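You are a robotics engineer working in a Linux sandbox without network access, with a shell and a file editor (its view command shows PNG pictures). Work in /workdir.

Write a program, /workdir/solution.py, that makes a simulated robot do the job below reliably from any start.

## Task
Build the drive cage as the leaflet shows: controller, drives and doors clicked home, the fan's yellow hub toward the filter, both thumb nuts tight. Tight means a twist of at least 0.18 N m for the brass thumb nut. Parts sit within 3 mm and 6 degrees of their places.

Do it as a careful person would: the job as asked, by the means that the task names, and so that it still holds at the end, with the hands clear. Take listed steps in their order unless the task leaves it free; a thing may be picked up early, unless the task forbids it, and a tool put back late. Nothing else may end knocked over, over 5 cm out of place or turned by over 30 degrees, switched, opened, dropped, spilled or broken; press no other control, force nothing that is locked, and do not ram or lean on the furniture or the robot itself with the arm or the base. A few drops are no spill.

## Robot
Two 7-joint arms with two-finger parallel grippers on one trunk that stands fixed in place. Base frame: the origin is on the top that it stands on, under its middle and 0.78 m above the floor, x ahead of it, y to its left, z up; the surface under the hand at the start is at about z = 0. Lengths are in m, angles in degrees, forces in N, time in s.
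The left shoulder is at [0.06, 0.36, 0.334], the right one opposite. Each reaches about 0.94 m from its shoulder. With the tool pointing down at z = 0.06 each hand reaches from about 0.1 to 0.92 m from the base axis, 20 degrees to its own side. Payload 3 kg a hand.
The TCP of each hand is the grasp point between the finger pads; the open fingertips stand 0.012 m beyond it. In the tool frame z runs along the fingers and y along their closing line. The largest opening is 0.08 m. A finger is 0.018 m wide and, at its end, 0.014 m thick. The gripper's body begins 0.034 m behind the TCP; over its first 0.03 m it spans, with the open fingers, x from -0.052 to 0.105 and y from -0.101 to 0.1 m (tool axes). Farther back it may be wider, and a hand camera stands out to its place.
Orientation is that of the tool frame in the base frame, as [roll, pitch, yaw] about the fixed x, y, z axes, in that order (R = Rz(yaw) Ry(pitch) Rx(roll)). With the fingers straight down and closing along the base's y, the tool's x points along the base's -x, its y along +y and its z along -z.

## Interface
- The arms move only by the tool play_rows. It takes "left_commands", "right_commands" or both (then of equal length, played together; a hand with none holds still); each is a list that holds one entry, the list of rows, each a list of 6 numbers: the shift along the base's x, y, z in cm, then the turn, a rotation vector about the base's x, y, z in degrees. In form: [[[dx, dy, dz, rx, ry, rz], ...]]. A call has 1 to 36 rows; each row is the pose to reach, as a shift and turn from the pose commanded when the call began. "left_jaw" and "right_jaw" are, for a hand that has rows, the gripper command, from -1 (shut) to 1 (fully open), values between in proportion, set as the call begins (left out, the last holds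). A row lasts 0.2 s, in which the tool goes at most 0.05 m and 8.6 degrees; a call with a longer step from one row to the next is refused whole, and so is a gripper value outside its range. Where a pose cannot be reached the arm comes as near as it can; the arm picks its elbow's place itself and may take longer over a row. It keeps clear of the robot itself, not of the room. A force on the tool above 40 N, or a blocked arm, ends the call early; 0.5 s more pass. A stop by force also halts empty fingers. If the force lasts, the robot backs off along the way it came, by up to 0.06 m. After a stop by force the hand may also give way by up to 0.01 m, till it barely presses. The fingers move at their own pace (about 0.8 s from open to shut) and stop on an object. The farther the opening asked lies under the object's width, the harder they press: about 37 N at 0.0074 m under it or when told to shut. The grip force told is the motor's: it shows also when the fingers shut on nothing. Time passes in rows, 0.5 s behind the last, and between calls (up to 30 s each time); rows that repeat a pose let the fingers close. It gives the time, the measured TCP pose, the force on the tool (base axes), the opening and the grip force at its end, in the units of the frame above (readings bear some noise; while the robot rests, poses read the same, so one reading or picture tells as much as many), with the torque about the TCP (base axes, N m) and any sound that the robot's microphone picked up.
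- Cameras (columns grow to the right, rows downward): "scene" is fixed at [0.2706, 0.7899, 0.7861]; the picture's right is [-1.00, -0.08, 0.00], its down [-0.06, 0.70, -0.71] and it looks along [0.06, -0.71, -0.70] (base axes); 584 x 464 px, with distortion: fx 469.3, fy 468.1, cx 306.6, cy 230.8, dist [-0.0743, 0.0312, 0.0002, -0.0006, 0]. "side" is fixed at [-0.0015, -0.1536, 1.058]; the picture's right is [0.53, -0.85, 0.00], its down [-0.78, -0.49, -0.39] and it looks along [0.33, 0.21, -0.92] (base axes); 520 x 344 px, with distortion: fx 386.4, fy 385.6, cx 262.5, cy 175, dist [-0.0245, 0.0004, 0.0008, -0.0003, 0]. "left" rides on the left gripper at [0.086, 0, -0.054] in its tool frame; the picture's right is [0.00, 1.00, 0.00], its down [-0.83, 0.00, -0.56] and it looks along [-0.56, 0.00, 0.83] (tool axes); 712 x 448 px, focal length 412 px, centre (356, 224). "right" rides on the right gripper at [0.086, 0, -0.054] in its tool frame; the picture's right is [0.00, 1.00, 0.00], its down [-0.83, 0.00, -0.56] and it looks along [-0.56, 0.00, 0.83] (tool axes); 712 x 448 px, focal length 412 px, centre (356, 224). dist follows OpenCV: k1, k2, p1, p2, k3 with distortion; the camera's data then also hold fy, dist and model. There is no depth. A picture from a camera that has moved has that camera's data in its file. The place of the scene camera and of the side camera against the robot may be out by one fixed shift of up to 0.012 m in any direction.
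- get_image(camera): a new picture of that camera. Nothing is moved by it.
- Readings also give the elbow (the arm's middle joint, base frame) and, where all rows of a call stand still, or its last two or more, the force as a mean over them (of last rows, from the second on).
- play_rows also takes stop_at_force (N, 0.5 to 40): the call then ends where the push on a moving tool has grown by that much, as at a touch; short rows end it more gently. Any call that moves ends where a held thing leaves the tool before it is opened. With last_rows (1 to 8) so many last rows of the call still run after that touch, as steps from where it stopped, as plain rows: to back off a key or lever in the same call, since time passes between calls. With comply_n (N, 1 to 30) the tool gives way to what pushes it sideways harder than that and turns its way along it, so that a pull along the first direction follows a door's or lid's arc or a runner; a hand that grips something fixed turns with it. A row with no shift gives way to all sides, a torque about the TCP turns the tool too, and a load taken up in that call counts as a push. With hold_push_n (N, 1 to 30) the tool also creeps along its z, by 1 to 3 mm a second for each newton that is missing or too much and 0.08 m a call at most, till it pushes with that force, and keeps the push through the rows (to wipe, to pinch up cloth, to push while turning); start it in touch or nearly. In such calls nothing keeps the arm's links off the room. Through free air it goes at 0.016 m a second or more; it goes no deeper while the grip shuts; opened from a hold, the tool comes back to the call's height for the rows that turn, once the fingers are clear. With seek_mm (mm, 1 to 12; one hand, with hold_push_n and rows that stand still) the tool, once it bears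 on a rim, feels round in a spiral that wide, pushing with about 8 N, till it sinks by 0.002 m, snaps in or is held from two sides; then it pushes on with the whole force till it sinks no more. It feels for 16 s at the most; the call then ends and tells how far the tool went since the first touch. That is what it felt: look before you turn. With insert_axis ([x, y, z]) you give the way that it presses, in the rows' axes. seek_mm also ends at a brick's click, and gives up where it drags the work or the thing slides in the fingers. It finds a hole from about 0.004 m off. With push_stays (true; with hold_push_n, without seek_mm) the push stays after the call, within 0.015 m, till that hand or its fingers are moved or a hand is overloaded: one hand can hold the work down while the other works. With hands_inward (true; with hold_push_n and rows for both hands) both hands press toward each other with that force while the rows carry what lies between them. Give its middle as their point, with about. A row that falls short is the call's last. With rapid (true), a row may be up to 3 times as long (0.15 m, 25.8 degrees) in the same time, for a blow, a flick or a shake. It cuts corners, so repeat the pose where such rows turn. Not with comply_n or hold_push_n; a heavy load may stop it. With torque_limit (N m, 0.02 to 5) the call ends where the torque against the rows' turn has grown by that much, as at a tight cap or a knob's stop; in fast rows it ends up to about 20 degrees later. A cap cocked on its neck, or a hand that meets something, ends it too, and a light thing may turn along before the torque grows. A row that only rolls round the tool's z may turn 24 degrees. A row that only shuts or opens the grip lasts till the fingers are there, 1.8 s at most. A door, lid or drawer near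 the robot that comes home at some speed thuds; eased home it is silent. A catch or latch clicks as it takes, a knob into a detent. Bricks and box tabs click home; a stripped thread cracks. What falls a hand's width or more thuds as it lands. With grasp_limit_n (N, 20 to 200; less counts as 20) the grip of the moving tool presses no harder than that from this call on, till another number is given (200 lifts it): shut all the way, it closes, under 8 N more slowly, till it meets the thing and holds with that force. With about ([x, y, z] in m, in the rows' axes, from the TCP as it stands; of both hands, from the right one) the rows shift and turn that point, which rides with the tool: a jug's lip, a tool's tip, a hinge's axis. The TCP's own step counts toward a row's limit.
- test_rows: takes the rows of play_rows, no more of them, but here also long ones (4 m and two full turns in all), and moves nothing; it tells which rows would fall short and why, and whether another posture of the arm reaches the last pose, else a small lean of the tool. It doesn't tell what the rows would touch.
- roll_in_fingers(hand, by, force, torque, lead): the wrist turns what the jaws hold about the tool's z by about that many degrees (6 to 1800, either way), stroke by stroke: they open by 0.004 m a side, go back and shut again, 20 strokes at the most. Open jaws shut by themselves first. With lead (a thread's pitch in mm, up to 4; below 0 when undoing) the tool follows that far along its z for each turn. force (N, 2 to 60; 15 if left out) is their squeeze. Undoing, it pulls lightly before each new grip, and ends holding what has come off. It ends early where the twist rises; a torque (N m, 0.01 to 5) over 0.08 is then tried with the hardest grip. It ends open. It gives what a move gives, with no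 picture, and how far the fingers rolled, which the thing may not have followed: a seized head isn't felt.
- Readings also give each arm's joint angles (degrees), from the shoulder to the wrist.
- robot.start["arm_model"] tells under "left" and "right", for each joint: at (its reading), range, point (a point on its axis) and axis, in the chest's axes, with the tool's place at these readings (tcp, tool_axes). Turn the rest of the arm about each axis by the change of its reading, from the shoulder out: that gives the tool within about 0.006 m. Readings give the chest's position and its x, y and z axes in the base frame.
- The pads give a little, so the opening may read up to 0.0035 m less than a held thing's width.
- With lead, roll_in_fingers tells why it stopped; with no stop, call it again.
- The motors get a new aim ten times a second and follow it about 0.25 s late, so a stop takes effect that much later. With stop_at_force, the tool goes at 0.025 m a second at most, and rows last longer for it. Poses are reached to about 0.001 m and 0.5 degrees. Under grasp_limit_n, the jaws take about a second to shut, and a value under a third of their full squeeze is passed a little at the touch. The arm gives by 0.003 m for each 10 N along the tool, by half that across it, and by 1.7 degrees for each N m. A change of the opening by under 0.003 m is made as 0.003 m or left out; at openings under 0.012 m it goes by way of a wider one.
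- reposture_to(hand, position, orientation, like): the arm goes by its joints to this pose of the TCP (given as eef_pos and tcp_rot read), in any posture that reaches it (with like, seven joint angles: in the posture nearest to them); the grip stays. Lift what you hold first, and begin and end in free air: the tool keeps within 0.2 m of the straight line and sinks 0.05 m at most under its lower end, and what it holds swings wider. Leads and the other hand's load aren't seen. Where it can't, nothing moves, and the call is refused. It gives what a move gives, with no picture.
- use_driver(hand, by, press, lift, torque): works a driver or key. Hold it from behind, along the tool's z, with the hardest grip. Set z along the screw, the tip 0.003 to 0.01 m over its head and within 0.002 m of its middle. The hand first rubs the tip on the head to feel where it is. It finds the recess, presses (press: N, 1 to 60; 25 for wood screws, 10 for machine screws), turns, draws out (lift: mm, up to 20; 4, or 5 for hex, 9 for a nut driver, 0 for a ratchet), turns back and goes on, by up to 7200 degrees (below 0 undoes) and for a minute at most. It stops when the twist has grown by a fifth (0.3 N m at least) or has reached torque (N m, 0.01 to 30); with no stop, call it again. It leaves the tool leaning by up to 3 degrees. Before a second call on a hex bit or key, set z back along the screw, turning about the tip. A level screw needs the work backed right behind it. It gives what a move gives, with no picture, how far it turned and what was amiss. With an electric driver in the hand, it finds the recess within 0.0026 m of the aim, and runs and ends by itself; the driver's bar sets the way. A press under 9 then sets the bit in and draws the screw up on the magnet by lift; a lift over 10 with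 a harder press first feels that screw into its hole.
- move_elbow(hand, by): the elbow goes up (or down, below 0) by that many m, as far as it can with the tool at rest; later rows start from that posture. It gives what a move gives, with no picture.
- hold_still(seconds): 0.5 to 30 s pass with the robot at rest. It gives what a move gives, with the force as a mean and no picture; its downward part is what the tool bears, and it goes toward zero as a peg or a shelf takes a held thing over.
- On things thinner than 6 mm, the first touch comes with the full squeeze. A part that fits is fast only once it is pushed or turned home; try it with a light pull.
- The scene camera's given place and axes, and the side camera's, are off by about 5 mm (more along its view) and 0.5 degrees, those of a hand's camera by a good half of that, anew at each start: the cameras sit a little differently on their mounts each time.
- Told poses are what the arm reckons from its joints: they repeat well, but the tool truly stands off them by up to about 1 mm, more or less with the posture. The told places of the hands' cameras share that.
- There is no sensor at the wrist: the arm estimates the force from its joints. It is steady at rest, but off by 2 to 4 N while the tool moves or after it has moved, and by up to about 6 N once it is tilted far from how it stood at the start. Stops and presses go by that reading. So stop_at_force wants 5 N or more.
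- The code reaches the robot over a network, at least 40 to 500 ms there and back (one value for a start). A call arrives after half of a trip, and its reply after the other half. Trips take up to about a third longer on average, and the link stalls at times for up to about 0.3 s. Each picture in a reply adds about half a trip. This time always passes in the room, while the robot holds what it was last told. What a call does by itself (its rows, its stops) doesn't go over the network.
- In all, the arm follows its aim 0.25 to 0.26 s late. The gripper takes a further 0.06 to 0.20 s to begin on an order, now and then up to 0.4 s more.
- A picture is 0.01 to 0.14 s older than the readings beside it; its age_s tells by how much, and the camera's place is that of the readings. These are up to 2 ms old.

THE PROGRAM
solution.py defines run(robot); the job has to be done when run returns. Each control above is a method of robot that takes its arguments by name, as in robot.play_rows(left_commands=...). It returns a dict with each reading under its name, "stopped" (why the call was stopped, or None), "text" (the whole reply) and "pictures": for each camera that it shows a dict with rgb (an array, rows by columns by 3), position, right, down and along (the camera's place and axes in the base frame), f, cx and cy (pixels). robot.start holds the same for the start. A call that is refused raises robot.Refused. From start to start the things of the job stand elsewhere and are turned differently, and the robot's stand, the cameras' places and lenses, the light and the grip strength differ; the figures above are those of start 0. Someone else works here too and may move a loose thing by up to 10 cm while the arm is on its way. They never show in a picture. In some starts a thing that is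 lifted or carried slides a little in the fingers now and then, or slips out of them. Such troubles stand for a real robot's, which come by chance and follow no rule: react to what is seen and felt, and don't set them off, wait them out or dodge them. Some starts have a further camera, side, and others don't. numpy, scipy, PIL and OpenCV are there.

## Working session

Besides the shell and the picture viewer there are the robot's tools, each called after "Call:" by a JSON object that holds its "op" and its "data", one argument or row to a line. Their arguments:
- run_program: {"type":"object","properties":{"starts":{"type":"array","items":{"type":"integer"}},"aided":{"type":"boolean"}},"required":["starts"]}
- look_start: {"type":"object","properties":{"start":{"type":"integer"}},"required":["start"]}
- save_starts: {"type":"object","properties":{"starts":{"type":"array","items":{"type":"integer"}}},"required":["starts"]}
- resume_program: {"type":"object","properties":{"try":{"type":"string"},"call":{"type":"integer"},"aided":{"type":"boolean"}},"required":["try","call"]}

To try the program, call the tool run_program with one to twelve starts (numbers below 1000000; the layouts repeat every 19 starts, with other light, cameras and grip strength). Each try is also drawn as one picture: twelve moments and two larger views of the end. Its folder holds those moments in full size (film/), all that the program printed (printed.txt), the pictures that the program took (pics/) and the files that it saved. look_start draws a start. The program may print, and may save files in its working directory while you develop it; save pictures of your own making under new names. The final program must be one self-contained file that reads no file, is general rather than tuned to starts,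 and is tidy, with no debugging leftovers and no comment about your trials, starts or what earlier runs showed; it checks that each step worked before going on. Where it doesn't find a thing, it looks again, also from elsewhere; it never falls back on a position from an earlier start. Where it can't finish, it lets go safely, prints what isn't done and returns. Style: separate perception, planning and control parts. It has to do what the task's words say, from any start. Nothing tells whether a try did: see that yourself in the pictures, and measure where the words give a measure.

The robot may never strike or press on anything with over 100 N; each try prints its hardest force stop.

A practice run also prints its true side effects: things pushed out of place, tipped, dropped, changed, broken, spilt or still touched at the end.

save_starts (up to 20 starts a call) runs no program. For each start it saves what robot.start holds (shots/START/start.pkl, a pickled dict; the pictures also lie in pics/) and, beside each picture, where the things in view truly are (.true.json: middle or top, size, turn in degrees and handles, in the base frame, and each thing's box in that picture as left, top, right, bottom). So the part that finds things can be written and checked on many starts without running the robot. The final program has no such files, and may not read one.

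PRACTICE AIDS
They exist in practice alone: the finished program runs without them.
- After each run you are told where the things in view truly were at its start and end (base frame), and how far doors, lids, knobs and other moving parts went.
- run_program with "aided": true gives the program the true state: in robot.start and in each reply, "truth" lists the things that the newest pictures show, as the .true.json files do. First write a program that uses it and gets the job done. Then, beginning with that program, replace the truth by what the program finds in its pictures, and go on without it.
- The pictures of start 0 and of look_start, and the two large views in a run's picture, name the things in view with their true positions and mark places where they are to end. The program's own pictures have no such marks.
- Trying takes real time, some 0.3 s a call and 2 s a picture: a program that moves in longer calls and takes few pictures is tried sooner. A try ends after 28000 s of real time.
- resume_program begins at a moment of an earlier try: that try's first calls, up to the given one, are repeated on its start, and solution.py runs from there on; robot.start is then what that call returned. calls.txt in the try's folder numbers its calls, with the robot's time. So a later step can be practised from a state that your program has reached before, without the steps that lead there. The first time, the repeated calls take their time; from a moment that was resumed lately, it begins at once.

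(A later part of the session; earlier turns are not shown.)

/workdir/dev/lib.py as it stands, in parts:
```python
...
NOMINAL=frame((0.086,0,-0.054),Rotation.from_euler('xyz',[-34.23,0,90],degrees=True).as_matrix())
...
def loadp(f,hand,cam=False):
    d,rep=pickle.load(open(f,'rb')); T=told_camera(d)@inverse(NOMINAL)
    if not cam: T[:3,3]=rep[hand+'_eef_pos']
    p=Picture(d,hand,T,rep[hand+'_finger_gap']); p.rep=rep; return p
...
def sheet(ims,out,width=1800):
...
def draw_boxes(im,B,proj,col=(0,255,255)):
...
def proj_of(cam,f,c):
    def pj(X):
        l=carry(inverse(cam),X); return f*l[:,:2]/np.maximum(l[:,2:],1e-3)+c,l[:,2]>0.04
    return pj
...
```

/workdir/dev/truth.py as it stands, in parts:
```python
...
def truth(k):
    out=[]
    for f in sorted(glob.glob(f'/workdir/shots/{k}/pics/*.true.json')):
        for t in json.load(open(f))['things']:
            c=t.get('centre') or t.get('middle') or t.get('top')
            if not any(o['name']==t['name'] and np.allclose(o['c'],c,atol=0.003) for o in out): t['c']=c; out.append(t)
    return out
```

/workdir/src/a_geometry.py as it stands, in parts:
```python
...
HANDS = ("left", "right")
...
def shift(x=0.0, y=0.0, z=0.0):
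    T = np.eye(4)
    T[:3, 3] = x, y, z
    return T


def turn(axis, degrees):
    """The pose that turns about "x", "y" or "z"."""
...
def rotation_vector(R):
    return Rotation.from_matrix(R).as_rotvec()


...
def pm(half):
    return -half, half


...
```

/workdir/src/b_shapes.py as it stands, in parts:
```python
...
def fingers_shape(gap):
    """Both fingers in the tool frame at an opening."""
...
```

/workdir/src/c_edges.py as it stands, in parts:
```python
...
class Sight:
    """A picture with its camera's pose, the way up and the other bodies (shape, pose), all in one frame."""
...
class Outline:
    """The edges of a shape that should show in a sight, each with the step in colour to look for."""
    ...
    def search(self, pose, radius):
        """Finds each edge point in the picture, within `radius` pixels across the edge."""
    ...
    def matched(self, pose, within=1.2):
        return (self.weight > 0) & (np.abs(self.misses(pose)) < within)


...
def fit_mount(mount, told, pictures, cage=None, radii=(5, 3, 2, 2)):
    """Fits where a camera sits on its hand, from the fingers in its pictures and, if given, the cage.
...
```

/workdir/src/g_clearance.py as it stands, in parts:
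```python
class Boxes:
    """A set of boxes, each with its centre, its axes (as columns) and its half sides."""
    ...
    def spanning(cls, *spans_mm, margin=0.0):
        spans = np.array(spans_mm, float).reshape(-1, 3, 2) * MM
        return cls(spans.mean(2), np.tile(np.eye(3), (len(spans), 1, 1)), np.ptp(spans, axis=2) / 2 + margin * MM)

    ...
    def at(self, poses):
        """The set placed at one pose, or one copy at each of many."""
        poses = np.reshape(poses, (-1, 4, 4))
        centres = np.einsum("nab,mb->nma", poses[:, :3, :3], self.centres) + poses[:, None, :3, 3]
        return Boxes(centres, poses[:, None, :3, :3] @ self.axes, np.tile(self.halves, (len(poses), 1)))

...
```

```bash
cd /workdir && cat src/f_kinematics.py src/g_clearance.py; cat dev/exp.py dev/lib.py dev/build.py dev/truth.py
```

```text
# ======================================================================================
# Planning
# ======================================================================================

DOWN = frame((0, 0, 0), np.diag([-1.0, 1.0, -1.0]))  # the tool pointing down, its camera toward the robot


class Linkage:
    """The kinematics of one arm. Joint angles are in degrees, and all methods take many postures at once."""

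    def __init__(self, model, chest):
        self.zero, self.range = np.array(model["at"], float), np.array(model["range"], float)
        self.points = carry(chest, model["point"])
        self.axes = unit(model["axis"]) @ chest[:3, :3].T
        self.tool = chest @ frame(model["tcp"], Rotation.from_matrix(np.array(model["tool_axes"]).T).as_matrix())
        self.cross = np.cross(np.eye(3)[None], self.axes[:, None])
        self.shoulder = self.points[0]

    def links(self, q):
        """How each link has moved from where it is in the model: rotations and shifts."""
        angles = np.radians(np.atleast_2d(q) - self.zero)[..., None, None]
        turns = np.eye(3) + np.sin(angles) * self.cross + (1 - np.cos(angles)) * (self.cross @ self.cross)
        shifts = self.points - np.einsum("njab,jb->nja", turns, self.points)
        for j in range(1, 7):
            shifts[:, j] = shifts[:, j - 1] + np.einsum("nab,nb->na", turns[:, j - 1], shifts[:, j])
            turns[:, j] = turns[:, j - 1] @ turns[:, j]
        return turns, shifts

    def state(self, q):
        """Tool poses, and the points and directions of the joints' axes."""
        turns, shifts = self.links(q)
        tools = np.tile(np.eye(4), (len(turns), 1, 1))
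        tools[:, :3, :3] = turns[:, 6] @ self.tool[:3, :3]
        tools[:, :3, 3] = turns[:, 6] @ self.tool[:3, 3] + shifts[:, 6]
        return tools, np.einsum("njab,jb->nja", turns, self.points) + shifts, np.einsum("njab,jb->nja", turns, self.axes)

    def follow(self, q, poses):
        """The postures that the arm takes along tool poses, by least change; None where it falls short."""
        path = [np.asarray(q, float)]
        for goal in poses:
            q = path[-1]
            for _ in range(8):
                (tool,), (points,), (axes,) = self.state(q)
                error = np.r_[goal[:3, 3] - tool[:3, 3], cv2.Rodrigues(goal[:3, :3] @ tool[:3, :3].T)[0].ravel()]
                if np.linalg.norm(error) < 5e-4:
                    break
                jacobian = np.c_[np.cross(axes, tool[:3, 3] - points), axes].T
                q = q + np.degrees(jacobian.T @ np.linalg.solve(jacobian @ jacobian.T + 1e-5 * np.eye(6), error))
            if np.linalg.norm(error) > 2e-3 or self.leeway(q) < 1.5 or np.abs(q - path[-1]).max() > 35:
                return None
            path.append(q)

    def postures(self, goal):
        """All postures for a tool pose, found for a row of angles of the last joint; the easiest first."""
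        shoulder, elbow, wrist = self.points[0], self.points[3], self.points[4]
        last = np.radians(np.arange(self.range[6, 0] + 6, self.range[6, 1] - 5, 4.0) - self.zero[6])
        moved = goal @ inverse(self.tool)
        undo = self.spin(6, -last)
        sixth = moved[:3, :3] @ undo
        centre = carry(moved, self.points[6] + undo @ (wrist - self.points[6]))
        upper, fore = (v - self.axes[3] * (v @ self.axes[3]) for v in (shoulder - elbow, wrist - elbow))
        cosine = (upper @ upper + fore @ fore - np.sum((centre - shoulder) ** 2, 1)) / (
            2 * np.linalg.norm(upper) * np.linalg.norm(fore))
        folded = self.angle_about(3, fore, upper)
        bend = folded - np.sign(folded) * np.arccos(np.clip(cosine, -1, 1))
        seen_from_wrist = np.einsum("nba,nb->na", sixth, shoulder - centre)
        seen_from_forearm = elbow - wrist + self.spin(3, -bend) @ (shoulder - elbow)
        found = []
        for wrist_side, shoulder_side in itertools.product((-1, 1), repeat=2):
            q5, q6, wrist_fits = self.two_turns(4, 5, seen_from_wrist, seen_from_forearm, wrist_side)
            third = sixth @ self.spin(5, -q6) @ self.spin(4, -q5) @ self.spin(3, -bend)
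            q1, q2, _ = self.two_turns(0, 1, np.tile(self.axes[2], (len(last), 1)), third @ self.axes[2], shoulder_side)
            rest = self.spin(1, -q2) @ self.spin(0, -q1) @ third
            q3 = self.angle_about(2, self.axes[3], rest @ self.axes[3])
            q = self.zero + np.degrees(np.c_[q1, q2, q3, bend, q5, q6, last])
            q = (q - self.range.mean(1) + 180) % 360 - 180 + self.range.mean(1)
            found.append(q[wrist_fits & (np.abs(cosine) < 1) & (self.leeway(q) > 4)])
        found = np.vstack(found)
        return found[np.argsort(self.strain(found))] if len(found) else found

    def spin(self, joint, angles):
        angles, cross = angles[:, None, None], self.cross[joint]
        return np.eye(3) + np.sin(angles) * cross + (1 - np.cos(angles)) * (cross @ cross)

    def angle_about(self, joint, a, b):
        axis = self.axes[joint]
        return np.arctan2(np.cross(a, b) @ axis, np.sum(a * b, -1) - (a @ axis) * (b @ axis))

    def two_turns(self, outer, inner, a, b, side):
        """The angles of two joints at right angles that turn the vectors a into b."""
        u, v = self.axes[outer], self.axes[inner]
        rest = np.sum(a * a, 1) - (b @ u) ** 2 - (a @ v) ** 2
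        between = np.outer(b @ u, u) + np.outer(a @ v, v) + side * np.outer(np.sqrt(np.abs(rest)), np.cross(u, v))
        return self.angle_about(outer, between, b), self.angle_about(inner, a, between), rest > 0

    def strain(self, q):
        """How awkward postures are: a swung-out elbow, a twisted wrist, joints near their limits."""
        axes = self.state(q)[2]
        near = np.maximum(0, 1 - np.minimum(q - self.range[:, 0], self.range[:, 1] - q) / [30, 30, 30, 12, 30, 25, 30])
        return 1.5 * np.abs(axes[:, 3, 2]) + np.abs(q[:, 2]) / 200 + np.abs(q[:, 4]) / 300 + 2 * np.sum(near ** 2, 1)

    def leeway(self, q):
        """Degrees from the nearest joint limit."""
        return np.minimum(q - self.range[:, 0], self.range[:, 1] - q).min(-1)


class Boxes:
    """A set of boxes, each with its centre, its axes (as columns) and its half sides."""

    def __init__(self, centres, axes, halves):
        self.centres, self.axes, self.halves = centres.reshape(-1, 3), axes.reshape(-1, 3, 3), halves.reshape(-1, 3)

    @classmethod
    def spanning(cls, *spans_mm, margin=0.0):
        spans = np.array(spans_mm, float).reshape(-1, 3, 2) * MM
        return cls(spans.mean(2), np.tile(np.eye(3), (len(spans), 1, 1)), np.ptp(spans, axis=2) / 2 + margin * MM)

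    @classmethod
    def around(cls, shape):
        return cls.spanning(*[np.c_[s.corners.min(0), s.corners.max(0)] / MM for s in shape.solids])

    def __add__(self, other):
        return Boxes(np.r_[self.centres, other.centres], np.r_[self.axes, other.axes], np.r_[self.halves, other.halves])

    def grown(self, margin_mm):
        return Boxes(self.centres, self.axes, self.halves + margin_mm * MM)

    def at(self, poses):
        """The set placed at one pose, or one copy at each of many."""
        poses = np.reshape(poses, (-1, 4, 4))
        centres = np.einsum("nab,mb->nma", poses[:, :3, :3], self.centres) + poses[:, None, :3, 3]
        return Boxes(centres, poses[:, None, :3, :3] @ self.axes, np.tile(self.halves, (len(poses), 1)))

    def clearances(self, other, far=0.03):
        """For each box the gap to the nearest of `other`: at most `far`, and below zero where they overlap."""
        local = np.abs(np.einsum("mna,nab->mnb", self.centres[:, None] - other.centres, other.axes))
        rough = np.linalg.norm(np.maximum(local - other.halves, 0), axis=2) - np.linalg.norm(self.halves, axis=1)[:, None]
        i, j = np.nonzero(rough < far)
        a, b = self.axes[i].transpose(0, 2, 1), other.axes[j].transpose(0, 2, 1)
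        normals = np.concatenate([a, b, unit(np.cross(a[:, :, None], b[:, None]).reshape(-1, 9, 3))], 1)
        gaps = (np.abs(normals @ (other.centres[j] - self.centres[i])[..., None])
                - np.abs(normals @ self.axes[i]) @ self.halves[i, :, None]
                - np.abs(normals @ other.axes[j]) @ other.halves[j, :, None])[..., 0]
        gaps[np.sum(normals ** 2, 2) < 0.5] = -1
        result = np.full(len(self.centres), far)
        np.minimum.at(result, i, gaps.max(1, initial=-1))
        return result

    def clearance(self, other):
        return self.clearances(other).min(initial=0.03)


NO_BOXES = Boxes.spanning()
PALM = Boxes.spanning((pm(22), pm(103), (-62, -34)), (pm(31), pm(103), (-100, -62)), (pm(30), pm(92), (-152, -100)),
                      ((-52, -20), pm(19), (-88, -46)), ((71, 113), pm(15), (-88, -45)), ((20, 75), pm(11), (-95, -56)),
                      (pm(45), pm(45), (-160, -98)), margin=3)


def finger_boxes(opening):
    face = opening / MM / 2
    return Boxes.spanning(*[(pm(width), (s * (face + inner), s * (face + outer)), span) for s in (-1, 1)
                            for width, inner, outer, span in ((9.2, 0, 14, (-6, 12.2)), (10, 0, 20, (-14, -6)),
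                                                              (10.5, 0, 26.5, (-36, -14)))])


def hand_boxes(opening):
    return PALM + finger_boxes(opening)


class ArmBody:
    """The links of an arm as boxes, each with its margin."""

    def __init__(self, linkage):
        self.linkage = linkage
        points, axes = linkage.points, linkage.axes
        upward = axes[2] * np.sign(axes[2] @ (points[3] - points[0]))
        forward = axes[4] * np.sign(axes[4] @ (points[4] - points[3]))

        along = linkage.tool[:3, 2]
        knuckle = points[6] + along * ((points[4] - points[6]) @ along)

        def link(index, origin, y, z, *spans):
            pose = frame(origin, np.c_[np.cross(y, z), y, z])
            return index, Boxes.spanning(*spans, margin=8).at(pose)

        self.links = [
            link(0, points[0], axes[1], np.array([0, 0, 1.0]), (pm(56), pm(125), (-130, 56))),
            link(2, points[0], axes[3], upward, (pm(56), pm(56), (60, 330))),
            link(2, points[3], axes[3], upward, (pm(56), pm(112), pm(56))),
            link(4, points[4], axes[5], forward, (pm(54), pm(54), (-410, -170)), (pm(46), (-10, 130), (-200, 48))),
            link(5, points[4], axes[5], along, (pm(46), pm(52), pm(48))),
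            link(5, knuckle, axes[5], along, (pm(45), pm(45), (-84, 52)))]
        x, y = points[0, :2] / MM
        self.base = Boxes.spanning(((x - 160, x + 75), (y - 97, y + 97), (0, 65)),
                                   ((x - 130, x + 62), (y - 62, y + 62), (0, 150)),
                                   ((x - 62, x + 62), (y - 62, y + 62), (150, 390)), margin=3)

    def boxes(self, q, which=slice(None)):
        turns, shifts = self.linkage.links(q)
        poses = np.tile(np.eye(4), turns.shape[:2] + (1, 1))
        poses[..., :3, :3], poses[..., :3, 3] = turns, shifts
        return sum((boxes.at(poses[:, index]) for index, boxes in self.links[which]), NO_BOXES)
import pickle,time
np.set_printoptions(precision=2,suppress=True,linewidth=170)
def tool_of(rep,hand): return frame(rep[hand+'_eef_pos'],Rotation.from_euler('xyz',rep[hand+'_tcp_rot'],degrees=True).as_matrix())
def pr(T): return f"{T[:3,3]*1e3} {Rotation.from_matrix(T[:3,:3]).as_euler('xyz',degrees=True)}"
NOMINAL=frame((0.086,0,-0.054),Rotation.from_euler('xyz',[-34.23,0,90],degrees=True).as_matrix())
M0S={'left':shift(-.0005,.0041,.0009)@NOMINAL@twist([0,0,0,*np.radians([.06,0,0])]),'right':shift(-.0019,-.0013,-.003)@NOMINAL@twist([0,0,0,*np.radians([-.07,-.03,-.03])])}
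C0=shift(.34,.1304)@turn('z',-90.08)
P=lambda x,y,z,yaw=0,lean=0: shift(x,y,z)@turn('z',yaw)@turn('y',lean)@DOWN
class X:
    def __init__(s,robot):
        s.r=robot; s.rep=robot.start; st=robot.start; chest=frame(st['chest position'],np.array(st['chest axes']).T)
        s.L={h:Linkage(st['arm_model'][h],chest) for h in HANDS}; s.cmd={h:tool_of(st,h) for h in HANDS}; s.n=0
    def took(s,h,r,T,say=''):
        s.rep=r; s.cmd[h]=T
        if r['stopped']:
            A=s.prev; d=T[:3,3]-A[:3,3]; k=float(np.clip((np.array(r[h+'_eef_pos'])-A[:3,3])@d/max(d@d,1e-9),0,1)); s.cmd[h]=blend(A,T,[k])[0]
        head=r['text'][:r['text'].index('t: ')].strip(); extra={k:v for k,v in r.items() if k not in s.r.start and k not in('truth',) and 'joints allow' not in k and 'mean force' not in k and 'stopped in' not in k}
        if say or r['stopped'] or head or extra: print(f"[{r['t']:.0f}]",say,'tcp',carry(inverse(C0),r[h+'_eef_pos'])*1e3,'F',r[h+'_force'],'M',r[h+'_torque'],'gap',r[h+'_finger_gap'],r[h+'_grasp_force'],'|',(head or r['stopped'] or '').replace('; the commanded pose now lies on the row\'s line, as far along as the tool got','').replace('the force on the tool changed by as much as was asked','FORCE'),extra or '')
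        return r
    def go(s,h,T,k=0):
        q=s.L[h].postures(T)[k]
        return s.took(h,s.r.reposture_to(hand=h,position=[float(x) for x in T[:3,3]],orientation=[float(x) for x in Rotation.from_matrix(T[:3,:3]).as_euler('xyz',degrees=True)],like=[float(x) for x in q]),T)
    def mv(s,h,T=None,step=.04,jaw=None,hold=1,say='',**kw):
        A=s.cmd[h]; T=A if T is None else T; d,a=gap_between(A,T); n=int(max(1,np.ceil(d/step),np.ceil(a/8))); ps=blend(A,T,np.minimum(1,(np.arange(n+hold)+1)/n))
        rows=[[float(x) for x in np.r_[(p[:3,3]-A[:3,3])*100,np.degrees(rotation_vector(p[:3,:3]@A[:3,:3].T))]] for p in ps]
        s.prev=A
        if jaw is not None: kw[h+'_jaw']=float(max(-1,jaw/.04-1))
        return s.took(h,s.r.play_rows(**{h+'_commands':[rows]},**kw),T,say)
    def up(s,h,dz,**kw): return s.mv(h,shift(0,0,dz)@s.cmd[h],**kw)
    def view(s,h,target,dist,yaw=0,pitch=0):
        R=P(0,0,0,yaw,34.2-pitch); c=(R@NOMINAL); return frame(np.array(target)-dist*c[:3,2]-c[:3,3],R[:3,:3])
    def pic(s,h,name=None):
        r=s.r.get_image(camera=h); d=r['pictures'][h]; r=s.rep=dict(s.rep,truth=r.get('truth',[]))
        if name: pickle.dump((d,{k:v for k,v in r.items() if k!='pictures'}),open(name+'.pkl','wb'))
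        U,_,W=np.linalg.svd(np.array([d['right'],d['down'],d['along']],float).T); T=frame(r[h+'_eef_pos'],U@W@NOMINAL[:3,:3].T)
        return Picture(d,h,T,r[h+'_finger_gap'])
    def sight(s,p,others=()): return Sight(p,p.tool@M0S[p.hand],[(fingers_shape(p.gap),p.tool)]+list(others))
    def truth(s,name):
        return [(np.round(carry(inverse(C0),t['centre'])*1e3,1).tolist(),t['yaw'],t['tilt']) for t in s.rep.get('truth',[]) if name in t['name'] and abs(t['centre'][1]-.13)<.13 and abs(t['centre'][0]-.34)<.06]
import glob, pickle, json, sys, os
for _f in sorted(glob.glob('/workdir/src/*.py')): exec(compile(open(_f).read(), _f, 'exec'), globals())
np.set_printoptions(precision=2, suppress=True, linewidth=170)
def told_camera(d):
    U,_,W=np.linalg.svd(np.array([d['right'],d['down'],d['along']],float).T); return frame(d['position'],U@W)
def tool_of(rep,hand): return frame(rep[hand+'_eef_pos'],Rotation.from_euler('xyz',rep[hand+'_tcp_rot'],degrees=True).as_matrix())
NOMINAL=frame((0.086,0,-0.054),Rotation.from_euler('xyz',[-34.23,0,90],degrees=True).as_matrix())
def told_mount(st,hand): return frame(NOMINAL[:3,3],(inverse(tool_of(st,hand))@told_camera(st['pictures'][hand]))[:3,:3])
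ST0=pickle.load(open('/workdir/shots/0/start.pkl','rb'))
def loadp(f,hand,cam=False):
    d,rep=pickle.load(open(f,'rb')); T=told_camera(d)@inverse(NOMINAL)
    if not cam: T[:3,3]=rep[hand+'_eef_pos']
    p=Picture(d,hand,T,rep[hand+'_finger_gap']); p.rep=rep; return p
def show(outlines,poses,s=2,crop=True,gamma=1.5):
    o=outlines[0]; im=(255*np.clip(o.sight.picture.rgb/255,0,1)**(1/gamma)).astype(np.uint8)[...,::-1]
    im=cv2.resize(im,None,fx=s,fy=s,interpolation=cv2.INTER_CUBIC); al=[]
    for o,T in zip(outlines,poses):
        px=o.pixels(T); m=o.matched(T); al.append(px)
        for u,g in zip((px+.5)*s-.5,m): cv2.circle(im,tuple(np.round(u*8).astype(int)),8,(0,255,255) if g else (255,0,255),-1,cv2.LINE_AA,3)
    al=np.vstack(al)
    if crop and len(al):
        lo=np.maximum((al.min(0)-20)*s,0).astype(int); hi=((al.max(0)+20)*s).astype(int); im=im[lo[1]:hi[1],lo[0]:hi[0]]
    return cv2.rotate(im,cv2.ROTATE_180)
def sheet(ims,out,width=1800):
    rows=[];cur=[];w=0
    for i in ims:
        if w+i.shape[1]>width and cur: rows.append(cur);cur=[];w=0
        cur.append(i[:,:width]);w+=i.shape[1]
    rows.append(cur)
    R=[]
    for r in rows:
        H=max(i.shape[0] for i in r); x=np.hstack([cv2.copyMakeBorder(i,0,H-i.shape[0],0,0,0) for i in r]); R.append(cv2.copyMakeBorder(x,0,0,0,width-x.shape[1],0))
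    cv2.imwrite(out,np.vstack(R))
def pr(T): return f"{T[:3,3]*1e3} {Rotation.from_matrix(T[:3,:3]).as_euler('xyz',degrees=True)}"
def face_fit(shape,items,sd=0.7,group=None):
    """items: list of (pose, [outlines]); every pose is free (6 dof, loose); returns plane shifts in mm"""
    keys={}
    for i,s in enumerate(shape.solids):
        for k in range(len(s.normals)): keys[(i,k)]=group(i,s,k) if group else (i,k)
    names=sorted(set(keys.values()),key=str); col={n:j for j,n in enumerate(names)}; n=len(names)
    N=n+6*len(items); H=np.zeros((N,N)); g=np.zeros(N); H[:n,:n]+=np.eye(n)/(sd*MM)**2; H0=np.diag(H)[:n].copy()
    for j,(T,os_) in enumerate(items):
        H[n+6*j:n+6*j+6,n+6*j:n+6*j+6]+=np.diag(1/np.r_[[2*MM]*3,np.radians([1]*3)]**2)
        for o in os_:
            miss,w,X,pull=o.equations(T,1.5); J=np.zeros((len(miss),N)); J[:,n+6*j:n+6*j+6]=np.c_[pull,np.cross(X-T[:3,3],pull)]
            pl=pull@T[:3,:3]
            for r,i in enumerate(o.ids):
                A=np.linalg.inv(np.array([shape.side_a[i],shape.side_b[i],shape.tangents[i]])); d=pl[r]@A
                for c in (0,1): J[r,col[keys[(shape.owners[i],shape.faces[i,c])]]]+=d[c]
            H+=J.T@(J*w[:,None]); g+=J.T@(miss*w)
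    x=np.linalg.solve(H,g); s=np.sqrt(np.diag(np.linalg.inv(H)))
    for nm,j in col.items():
        if s[j]>0.9*sd*MM: continue
        if group: print('   ',nm,'%+.2f (%.2f)'%(x[j]/MM,s[j]/MM))
        else:
            so=shape.solids[nm[0]]; print('   ',nm[0],so.colour,so.normals[nm[1]],'%.2f -> %.2f (%.2f)'%(so.offsets[nm[1]]/MM,(so.offsets[nm[1]]+x[j])/MM,s[j]/MM))
M0S={'left':shift(-.0005,.0041,.0009)@NOMINAL@twist([0,0,0,*np.radians([.06,0,0])]),'right':shift(-.0019,-.0013,-.003)@NOMINAL@twist([0,0,0,*np.radians([-.07,-.03,-.03])])}
def sight(p,others=()): return Sight(p,p.tool@M0S[p.hand],[(fingers_shape(p.gap),p.tool)]+list(others))
def colours(shape,pose,sights):
    acc={}
    for s in sights:
        p=s.picture; c=p.project(carry(inverse(s.camera)@pose,shape.corners)); lo=np.maximum(c.min(0),0).astype(int); hi=np.minimum(c.max(0),p.size-1).astype(int)
        if (hi<=lo).any(): continue
        px=np.stack(np.meshgrid(np.arange(lo[0],hi[0]),np.arange(lo[1],hi[1])),-1).reshape(-1,2)
        d,b,so,col=s.render([(shape,pose)]+s.others,px); k=b==0
        _,_,n=shape.cast(carry(inverse(pose),s.camera[:3,3]),p.rays(px[k])@s.camera[:3,:3].T@pose[:3,:3]); up=np.round(n@pose[2,:3]*2)/2
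        v=p.rgb[px[k,1],px[k,0]]; nm=np.array([x.colour for x in shape.solids])[so[k]]
        for key in set(zip(nm,up)):
            m=(nm==key[0])&(up==key[1])
            if m.sum()>25: acc.setdefault((str(key[0]),float(key[1])+0),[]).append(np.median(v[m],0))
    for k in sorted(acc): print('     ',k,np.median(acc[k],0).round(),np.min(acc[k],0).round(),np.max(acc[k],0).round())
def draw_boxes(im,B,proj,col=(0,255,255)):
    sg=np.array(list(itertools.product((-1,1),repeat=3)))
    for c,A,h in zip(B.centres,B.axes,B.halves):
        X=c+(sg*h)@A.T
        for i in range(8):
            for j in range(i):
                if np.abs(sg[i]-sg[j]).sum()==2:
                    u,ok=proj(X[i]+np.linspace(0,1,8)[:,None]*(X[j]-X[i])); u=u[ok]
                    if len(u)>1: cv2.polylines(im,[np.round(u).astype(np.int32)],False,col,1,cv2.LINE_AA)
def proj_of(cam,f,c):
    def pj(X):
        l=carry(inverse(cam),X); return f*l[:,:2]/np.maximum(l[:,2:],1e-3)+c,l[:,2]>0.04
    return pj
def linkages(st):
    chest=frame(st['chest position'],np.array(st['chest axes']).T); return {h:Linkage(st['arm_model'][h],chest) for h in HANDS}
import glob,sys
# usage: build.py [extra files appended]; -n NAME skips src files containing NAME
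skip=[sys.argv[i+1] for i,a in enumerate(sys.argv) if a=='-n']
extra=[a for i,a in enumerate(sys.argv[1:],1) if a!='-n' and sys.argv[i-1]!='-n']
s=''.join(open(f).read() for f in sorted(glob.glob('/workdir/src/*.py')) if not any(k in f for k in skip))
s+=''.join('\n\n'+open(f).read() for f in extra)
compile(s,'solution.py','exec'); open('/workdir/solution.py','w').write(s); print(len(s.splitlines()),'lines')
import json,glob,numpy as np
def truth(k):
    out=[]
    for f in sorted(glob.glob(f'/workdir/shots/{k}/pics/*.true.json')):
        for t in json.load(open(f))['things']:
            c=t.get('centre') or t.get('middle') or t.get('top')
            if not any(o['name']==t['name'] and np.allclose(o['c'],c,atol=0.003) for o in out): t['c']=c; out.append(t)
    return out
```

```bash
cd /workdir && cat /tmp/e.py; ls runs | tr '\n' ' '; python3 -c "
import sys; sys.path.insert(0,'dev')
from truth import truth
for t in truth(0): print({k:v for k,v in t.items() if k not in('box','centre')})
"
```

```text
def run(robot):
    x=X(robot); pickle.dump({k:v for k,v in robot.start.items() if k!='pictures'},open('start.pkl','wb'))
    V={'right':[((.36,-.36,0),.5,0,5),((.17,-.15,0),.5,0,-15),((.36,-.1,0),.5,0,0),((.56,-.15,0),.5,0,18),((.45,-.7,.1),.6,-70,60)],
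       'left':[((.36,.40,0),.5,0,5),((.17,.1,0),.5,0,-15),((.36,.15,0),.5,0,0),((.56,.15,0),.5,0,18),((.7,.1,.25),.5,0,60)]}
    for h in ('right','left'):
        for k,v in enumerate(V[h]):
            x.go(h,x.view(h,*v)); x.pic(h,f'{h[0]}{k}')
        x.go(h,P(.4,.42 if h=='left' else -.4,.4))
002_start0 003_start0 004_start0 005_start0 006_start0 007_start0 008_start0 009_start0 010_start0 011_start0 012_start0 013_start0 013_start1 013_start2 013_start3 013_start4 013_start5 013_start6 {'name': 'cage fan', 'size': [0.015, 0.07, 0.07], 'yaw': -73.0, 'tilt': 0, 'foot_top_z': [0.008, 0.078], 'c': [0.305, -0.248, 0.043]}
{'name': 'dust filter', 'size': [0.005, 0.07, 0.128], 'yaw': -97.0, 'tilt': 0, 'foot_top_z': [0.008, 0.136], 'c': [0.377, 0.466, 0.072]}
{'name': 'lock bar', 'size': [0.22, 0.018, 0.008], 'yaw': -96.0, 'tilt': 0, 'foot_top_z': [0.015, 0.023], 'c': [0.463, -0.129, 0.019]}
{'name': 'slim drive', 'size': [0.007, 0.07, 0.1], 'yaw': -97.0, 'tilt': 0, 'foot_top_z': [0.008, 0.108], 'c': [0.358, 0.312, 0.058]}
{'name': 'slim drive', 'size': [0.007, 0.07, 0.1], 'yaw': -97.0, 'tilt': 0, 'foot_top_z': [0.008, 0.108], 'c': [0.362, 0.341, 0.058]}
{'name': 'slim drive', 'size': [0.007, 0.07, 0.1], 'yaw': -97.0, 'tilt': 0, 'foot_top_z': [0.008, 0.108], 'c': [0.365, 0.371, 0.058]}
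{'name': 'slim drive', 'size': [0.007, 0.07, 0.1], 'yaw': -97.0, 'tilt': 0, 'foot_top_z': [0.008, 0.108], 'c': [0.369, 0.401, 0.058]}
{'name': 'bay door', 'size': [0.022, 0.08, 0.029], 'yaw': -63.0, 'tilt': 90, 'foot_top_z': [0.0, 0.022], 'c': [0.512, 0.17, 0.011]}
{'name': 'bay door', 'size': [0.022, 0.08, 0.029], 'yaw': 138.0, 'tilt': 90, 'foot_top_z': [0.0, 0.022], 'c': [0.229, 0.133, 0.011]}
{'name': 'bay door', 'size': [0.022, 0.08, 0.029], 'yaw': 63.0, 'tilt': 90, 'foot_top_z': [0.0, 0.022], 'c': [0.232, -0.307, 0.011]}
{'name': 'bay door', 'size': [0.022, 0.08, 0.029], 'yaw': -8.0, 'tilt': 90, 'foot_top_z': [0.0, 0.022], 'c': [0.466, 0.066, 0.011]}
{'name': 'brass thumb nut', 'size': [0.026, 0.026, 0.013], 'yaw': -82.0, 'tilt': 0, 'foot_top_z': [0.0, 0.013], 'c': [0.179, 0.045, 0.007]}
{'name': 'brass thumb nut', 'size': [0.026, 0.026, 0.013], 'yaw': -49.0, 'tilt': 0, 'foot_top_z': [0.0, 0.013], 'c': [0.532, -0.161, 0.007]}
{'name': 'controller board', 'size': [0.008, 0.07, 0.11], 'yaw': -97.0, 'tilt': 1, 'foot_top_z': [0.008, 0.118], 'c': [0.373, 0.43, 0.063]}
{'name': 'drive cage leaflet', 'size': [0.42, 0.193, 0.265], 'yaw': -89.0, 'tilt': 0, 'foot_top_z': [0.0, 0.265], 'c': [0.695, 0.067, 0.133]}
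{'name': 'lock bar rest', 'size': [0.24, 0.08, 0.015], 'yaw': -96.0, 'tilt': 0, 'foot_top_z': [0.0, 0.015], 'c': [0.443, -0.127, 0.008]}
```

View /workdir/start0/pics/000_scene.png

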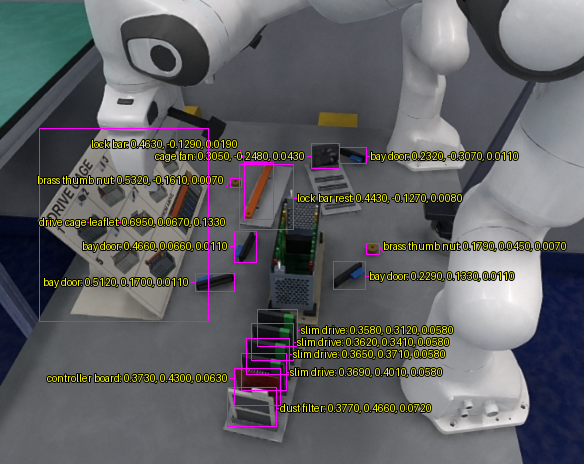

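```bash
cd /workdir && python3 -c "
import sys; sys.path.insert(0,'dev')
from truth import truth
for k in range(19):
    T=truth(k); f=lambda n:' '.join('(%d,%d,%d|%d,%d)'%(t['c'][0]*1e3,t['c'][1]*1e3,t['c'][2]*1e3,t['yaw'],t['tilt']) for t in T if t['name']==n)
    print(k,'D',f('bay door'),'N',f('brass thumb nut'),'B',f('lock bar'),'F',f('cage fan'),'C',f('controller board'))
"; tail -n 12 runs/011_start0/calls.txt | cut -c1-200; head -c 1500 runs/011_start0/printed.txt
```

```text
0 D (512,170,11|-63,90) (229,133,11|138,90) (232,-307,11|63,90) (466,66,11|-8,90) N (179,45,7|-82,0) (532,-161,7|-49,0) B (463,-129,19|-96,0) F (305,-248,43|-73,0) C (373,430,63|-97,1)
1 D (565,-10,11|-155,90) (417,232,11|-55,90) (188,-89,11|173,90) (188,66,11|-179,90) N (468,127,7|16,0) (135,-235,7|66,0) B (410,-105,19|-90,0) F (277,-179,43|-92,0) C (327,539,63|-106,1)
2 D (233,-10,11|-96,90) (500,-73,11|108,90) (355,-420,11|168,90) (193,-245,11|-90,90) N (528,-255,7|-36,0) (331,-113,7|52,0) B (458,-297,19|-88,0) F (315,-328,43|-90,0) C (253,360,63|-96,1)
3 D (481,-281,11|97,90) (138,-66,11|7,90) (174,-249,13|130,35) (65,-90,11|-131,90) N (228,-436,7|76,0) (485,-228,7|30,0) B (410,-305,19|-90,0) F (281,-347,43|-86,0) C (371,264,63|-55,1)
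4 D (157,-140,11|-51,90) (163,16,11|57,90) (428,-37,11|109,90) (408,-110,11|-75,90) N (369,-320,15|-160,0) (198,-67,7|72,0) B (432,-286,19|-102,0) F (280,-354,43|-89,0) C (359,331,63|-54,1)
5 D (568,-16,11|-52,90) (187,-101,18|70,115) (550,-175,11|-1,90) (185,-236,11|61,90) N (511,174,7|54,0) (461,122,7|125,0) B (447,-191,19|-104,0) F (192,-186,43|-112,0) C (335,466,63|-85,1)
6 D (284,-522,11|-126,90) (342,-224,13|-98,35) (242,-201,11|-88,90) (203,-435,11|-115,90) N (220,-82,7|-43,0) (593,-363,7|40,0) B (484,-325,19|-89,0) F (315,-428,43|-90,0) C (254,266,63|-88,1)
7 D (503,38,11|-157,90) (202,-297,11|20,90) (304,-395,11|-110,90) (220,30,11|-72,90) N (439,-69,7|-95,0) (515,-156,7|71,0) B (455,-228,19|-90,0) F (325,-326,43|-91,0) C (231,350,63|-63,1)
8 D (194,-66,11|-165,90) (476,-339,19|-171,90) (506,-84,11|107,90) (392,-430,11|-137,90) N (437,20,7|-26,0) (465,-255,10|-121,41) B (532,-250,19|-88,0) F (381,-322,43|-85,0) C (441,372,63|-109,1)
9 D (134,-98,11|0,90) (388,100,11|51,90) (433,-225,11|87,90) (131,-23,11|-60,90) N (464,-175,7|111,0) (397,-28,7|98,0) B (360,-205,19|-90,0) F (231,-291,43|-87,0) C (356,373,63|-98,1)
10 D (447,-8,11|20,90) (532,-200,11|1,90) (517,-49,11|137,90) (194,-264,11|107,90) N (618,-270,7|29,0) (599,-188,7|36,0) B (459,-248,19|-90,0) F (324,-346,43|-92,0) C (420,350,63|-125,1)
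11 D (452,162,11|92,90) (508,-270,11|-28,90) (107,-95,11|14,90) (546,-38,11|22,90) N (477,-28,7|27,0) (272,-323,7|-36,0) B (400,-148,19|-87,0) F (144,-193,43|-122,0) C (248,420,63|-55,1)
12 D (387,74,11|14,90) (307,-61,20|14,87) (178,-143,11|-10,90) (463,-121,11|-9,90) N (526,-205,7|146,0) (368,-332,7|-1,0) B (410,-155,19|-90,0) F (265,-228,43|-90,0) C (333,437,63|-125,1)
13 D (394,-265,11|159,90) (428,99,11|-152,90) (229,-5,11|-54,90) (331,-39,13|-105,35) N (571,13,7|13,0) (558,-89,7|36,0) B (469,-106,19|-86,0) F (193,-249,43|-121,0) C (349,463,63|-64,1)
14 D (511,-247,11|-126,90) (46,-157,11|-74,90) (484,-159,11|96,90) (467,17,11|-170,90) N (390,1,7|21,0) (467,-107,7|157,0) B (349,-289,19|-75,0) F (176,-206,43|-91,0) C (267,337,63|-80,1)
15 D (541,37,11|-66,90) (512,-22,11|-88,90) (229,-160,11|17,90) (203,117,11|-7,90) N (541,-93,7|81,0) (537,-223,7|-149,0) B (460,-205,19|-90,0) F (319,-315,43|-89,0) C (280,393,63|-115,1)
16 D (458,-60,11|-98,90) (247,0,11|161,90) (273,-424,11|-28,90) (195,-137,11|83,90) N (434,-317,15|-96,0) (197,-80,7|-37,0) B (474,-221,19|-87,0) F (335,-348,43|-85,0) C (232,371,63|-78,1)
17 D (467,83,11|171,90) (219,59,11|-115,90) (274,-212,20|99,86) (473,-97,11|-94,90) N (250,-123,7|-78,0) (520,-163,7|-91,0) B (451,-284,19|-92,0) F (310,-347,43|-82,0) C (241,348,63|-91,1)
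18 D (528,-150,11|-157,90) (465,64,11|174,90) (551,-243,11|-75,90) (157,-52,11|125,90) N (302,-434,7|-23,0) (434,-105,7|-142,0) B (460,-255,19|-90,0) F (254,-346,43|-95,0) C (358,311,63|-53,1)
111 159.8 s play_rows
112 159.9 s get_image
113 161.3 s play_rows
114 164.0 s play_rows
115 165.1 s play_rows
116 166.3 s play_rows
117 167.5 s play_rows
118 168.7 s play_rows
119 168.7 s get_image
120 170.1 s play_rows
121 172.8 s reposture_to
122 174.2 s play_rows
[144] grip tcp [-338.93   19.03  132.6 ] F [-1.6, -2.3, 2.6] M [0.28, -0.18, 0.12] gap 0.0043 36.7 |  
[([80.4, 1.1, 196.0], -90.0, 0)]
[152] in tcp [ 80.22 -17.19 249.7 ] F [-0.2, -1.6, -1.2] M [0.26, -0.02, 0.07] gap 0.0043 37.8 | stopped in row 4 (left hand): FORCE 
[157] deep tcp [ 80.42 -16.79 145.6 ] F [0.4, 0.3, -1.1] M [-0.09, 0.01, -0.03] gap 0.0043 37.6 |  
released [([80.4, 1.1, 84.0], -90.0, 0)]
[164] touch tcp [ 80.52 -16.79 160.2 ] F [-0.8, 0.6, 1.9] M [0.03, -0.05, -0.03] gap 0.0 26.6 | stopped in row 10 (left hand): FORCE 
[165] push tcp [ 80.72 -16.69 160.1 ] F [-1.6, 1.3, 6.1] M [0.07, -0.05, -0.03] gap 0.0 27.0 |  
[166] push tcp [ 80.62 -16.69 160.  ] F [-2.8, 0.7, 10.7] M [0.07, -0.02, -0.02] gap 0.0 27.4 |  
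[168] push tcp [ 80.72 -16.69 159.9 ] F [-4.4, 2.0, 16.2] M [0.1, -0.01, -0.01] gap 0.0 27.0 |  
end [([80.4, 1.1, 84.0], -90.0, 0)]
Traceback (most recent call last):
  File "solution.py", line 595, in run
    h='right'; x.mv(h,jaw=.044); x.go(h,x.view(h,(.232,-.307,.01),.26,-30,20)); ps=[x.pic(h,'d0')]
                                 ~~~~^^^^^^^^^^^^^^^^^^^^^^^^^^^^^^^^^^^^^^^^^
  File "solution.py", line 555, in go
    q=s.L[h].postures(T)[k]
      ~~~~~~~~~~~~~~~~~~^^^
IndexError: index 0 is out of bounds for axis 0 with size 0
```

```bash
cd /workdir && cat > /tmp/t.py <<'E'
exec(open('dev/lib.py').read())
ims=[]
for k,n in ((1,'r0'),(1,'l0'),(2,'r1'),(3,'r2'),(4,'l2'),(5,'l3'),(3,'r4'),(3,'l4'),(5,'r3')):
    p=loadp(f'runs/013_start{k}/{n}.pkl','right' if n[0]=='r' else 'left')
    im=cv2.rotate((255*np.clip(p.rgb/255,0,1)**(1/1.2)).astype(np.uint8)[...,::-1],cv2.ROTATE_180); im=cv2.resize(im,None,fx=.75,fy=.75,interpolation=cv2.INTER_AREA)
    cv2.putText(im,f'{k}{n}',(5,15),0,.5,(0,255,255)); ims.append(im)
sheet(ims,'v/a.png',1602)
E
python3 /tmp/t.py
```

```text
(no output)
```

View /workdir/v/a.png

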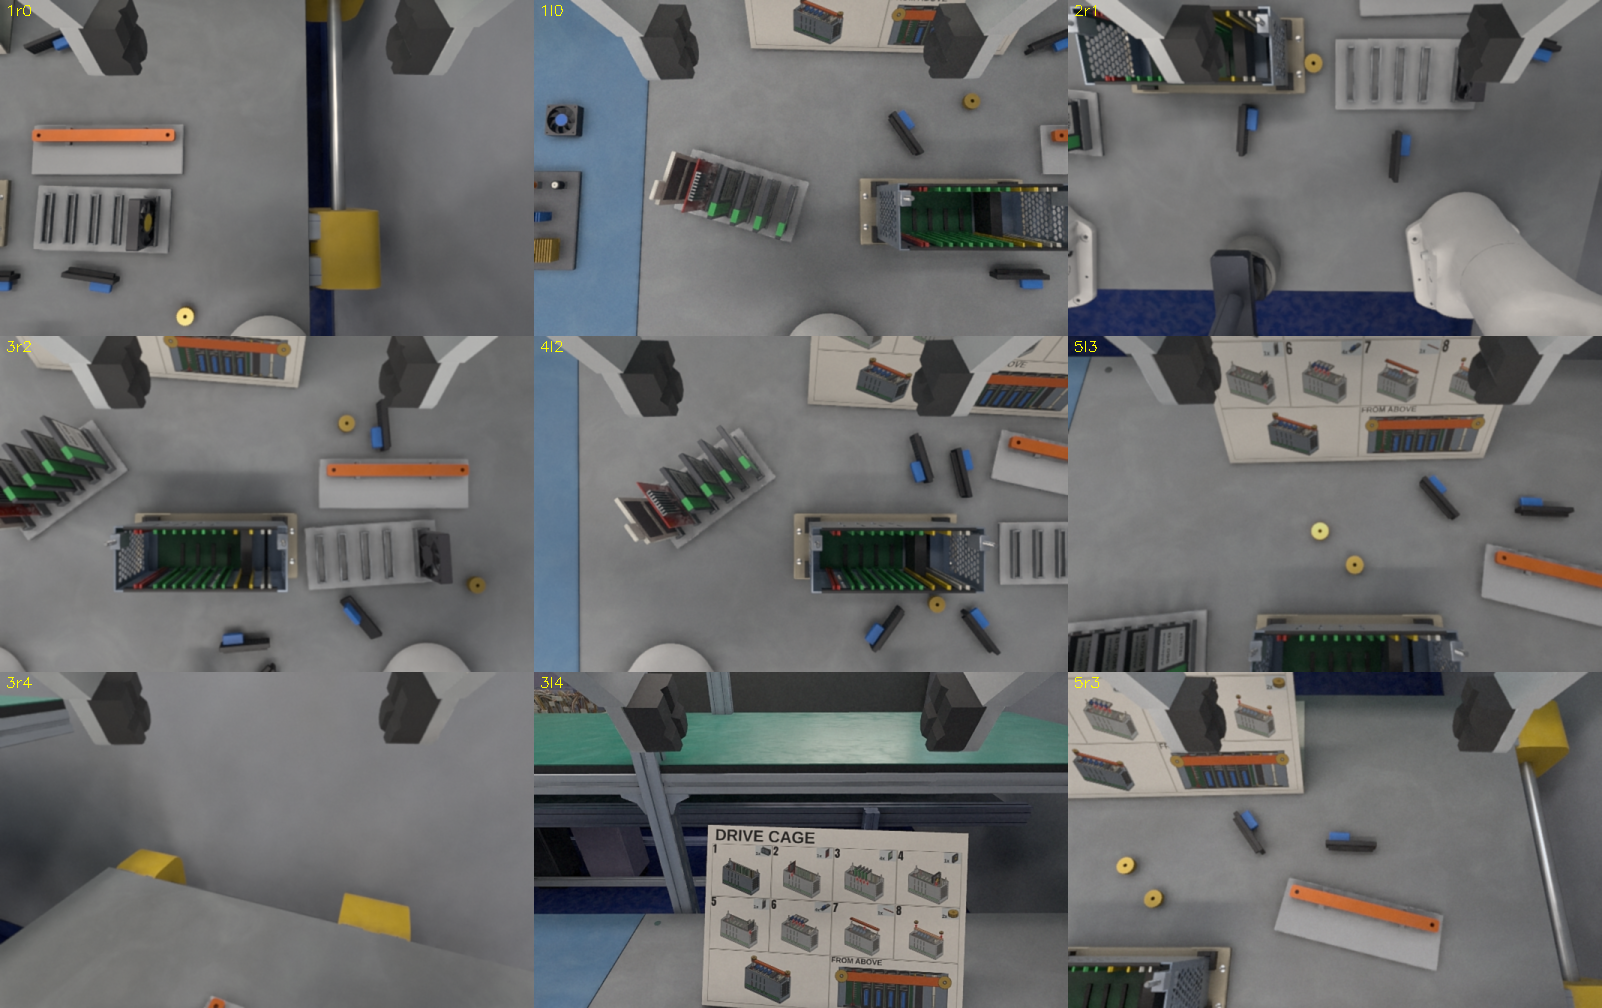

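```bash
cd /workdir && cat > /tmp/t.py <<'E'
exec(open('dev/lib.py').read())
sys.path.insert(0,'dev'); from truth import truth
import copy
# mounts from averaged survey pictures
for k in range(6):
    for h in HANDS:
        ps=[loadp(f'runs/013_start{k}/{h[0]}{i}.pkl',h) for i in range(5)]
        out=[]
        for sel in (ps[:4],ps[:2],ps[2:]):
            a=copy.copy(sel[0]); a.rgb=np.mean([p.rgb for p in sel],0).astype(np.float32)
            m,_=fit_mount(NOMINAL,NOMINAL,[a],radii=(26,18,10,6,3,2)); o=Outline(fingers_shape(a.gap),np.eye(4),Sight(a,m,up=(0,0,-1))); o.search(np.eye(4),2)
            out.append('%s %s %.2f'%((m[:3,3]-NOMINAL[:3,3])*1e3,np.degrees(rotation_vector(NOMINAL[:3,:3].T@m[:3,:3])),o.matched(np.eye(4)).mean()))
        print(k,h[0],' | '.join(out))
# leaflet ortho check
ims=[]
for k,n in ((3,'l4'),(5,'l3'),(4,'l4')):
    p=loadp(f'runs/013_start{k}/{n}.pkl','left'); t=[t for t in truth(k) if 'leaflet' in t['name']][0]; print(t['c'],t['size'],t['yaw'])
    T=shift(*t['c'][:2])@turn('z',t['yaw']); cam=p.tool@NOMINAL
    im=(255*np.clip(p.rgb/255,0,1)).astype(np.uint8)[...,::-1].copy()
    draw_boxes(im,Boxes.spanning((pm(210),pm(96.5),(0,265))).at(T),proj_of(cam,p.focal,p.centre))
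    ims.append(cv2.rotate(im,cv2.ROTATE_180))
sheet([cv2.resize(i,None,fx=.8,fy=.8,interpolation=cv2.INTER_AREA) for i in ims],'v/a.png',1710)
E
python3 /tmp/t.py
```

```text
0 l [-0.65  3.93  0.88] [ 0.04  0.04 -0.05] 0.97 | [-0.67  3.9   0.88] [ 0.05  0.04 -0.05] 0.97 | [-0.62  3.95  0.88] [ 0.04  0.04 -0.04] 1.00
0 r [-1.96 -1.43 -3.1 ] [-0.02 -0.01 -0.01] 1.00 | [-1.96 -1.43 -3.09] [-0.02 -0.   -0.01] 0.97 | [-1.97 -1.42 -3.11] [-0.01 -0.01 -0.01] 1.00
1 l [ 2.84  3.51 -3.26] [0.02 0.08 0.13] 0.97 | [ 2.83  3.51 -3.25] [0.03 0.08 0.13] 1.00 | [ 2.85  3.53 -3.26] [0.02 0.08 0.13] 0.97
1 r [-1.25 -0.14  1.56] [0.03 0.04 0.13] 1.00 | [-1.25 -0.14  1.56] [0.03 0.04 0.13] 0.97 | [-1.27 -0.13  1.56] [0.04 0.04 0.13] 1.00
2 l [-0.6  -1.97 -2.52] [ 0.02 -0.03 -0.07] 1.00 | [-0.6  -1.91 -2.72] [ 0.02 -0.01  0.03] 0.88 | [-0.6  -1.92 -2.38] [ 0.02 -0.02  0.  ] 1.00
2 r [-1.26  1.9  -1.19] [0.   0.09 0.1 ] 1.00 | [-1.27  1.91 -1.18] [0.01 0.08 0.1 ] 0.97 | [-1.26  1.91 -1.2 ] [0.   0.08 0.1 ] 1.00
3 l [-0.51  0.99 -0.85] [0.03 0.02 0.06] 0.97 | [-0.51  1.03 -0.77] [0.03 0.04 0.13] 1.00 | [-0.52  0.97 -0.87] [0.03 0.02 0.04] 0.97
3 r [ 3.48 -0.83 -1.1 ] [0.02 0.06 0.16] 1.00 | [ 3.48 -0.84 -1.04] [0.02 0.06 0.14] 0.97 | [ 3.45 -0.81 -1.12] [0.03 0.06 0.16] 1.00
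4 l [ 1.02 -1.16 -2.38] [0.03 0.01 0.05] 1.00 | [ 1.01 -1.16 -2.36] [0.03 0.01 0.06] 1.00 | [ 1.02 -1.17 -2.38] [0.03 0.01 0.05] 1.00
4 r [-0.26  0.1  -2.09] [ 0.01 -0.11 -0.37] 1.00 | [-0.27  0.12 -2.  ] [ 0.01 -0.11 -0.35] 0.97 | [-0.26  0.09 -2.13] [ 0.01 -0.12 -0.39] 1.00
5 l [-2.32  3.1   4.76] [ 0.07  0.02 -0.07] 0.94 | [-2.32  3.09  4.76] [ 0.07  0.02 -0.07] 0.94 | [-2.32  3.09  4.76] [ 0.07  0.02 -0.07] 0.94
5 r [ 1.93  1.52 -2.97] [0.01 0.04 0.06] 0.97 | [ 1.94  1.51 -2.98] [0.01 0.04 0.07] 0.97 | [ 1.91  1.54 -2.96] [0.02 0.04 0.08] 1.00
[0.657, 0.051, 0.133] [0.42, 0.193, 0.265] -94.0Traceback (most recent call last):
  File "/tmp/t.py", line 17, in <module>
    p=loadp(f'runs/013_start{k}/{n}.pkl','left'); t=[t for t in truth(k) if 'leaflet' in t['name']][0]; print(t['c'],t['size'],t['yaw'])
                                                    ~~~~~~~~~~~~~~~~~~~~~~~~~~~~~~~~~~~~~~~~~~~~~~~^^^
IndexError: list index out of range
```

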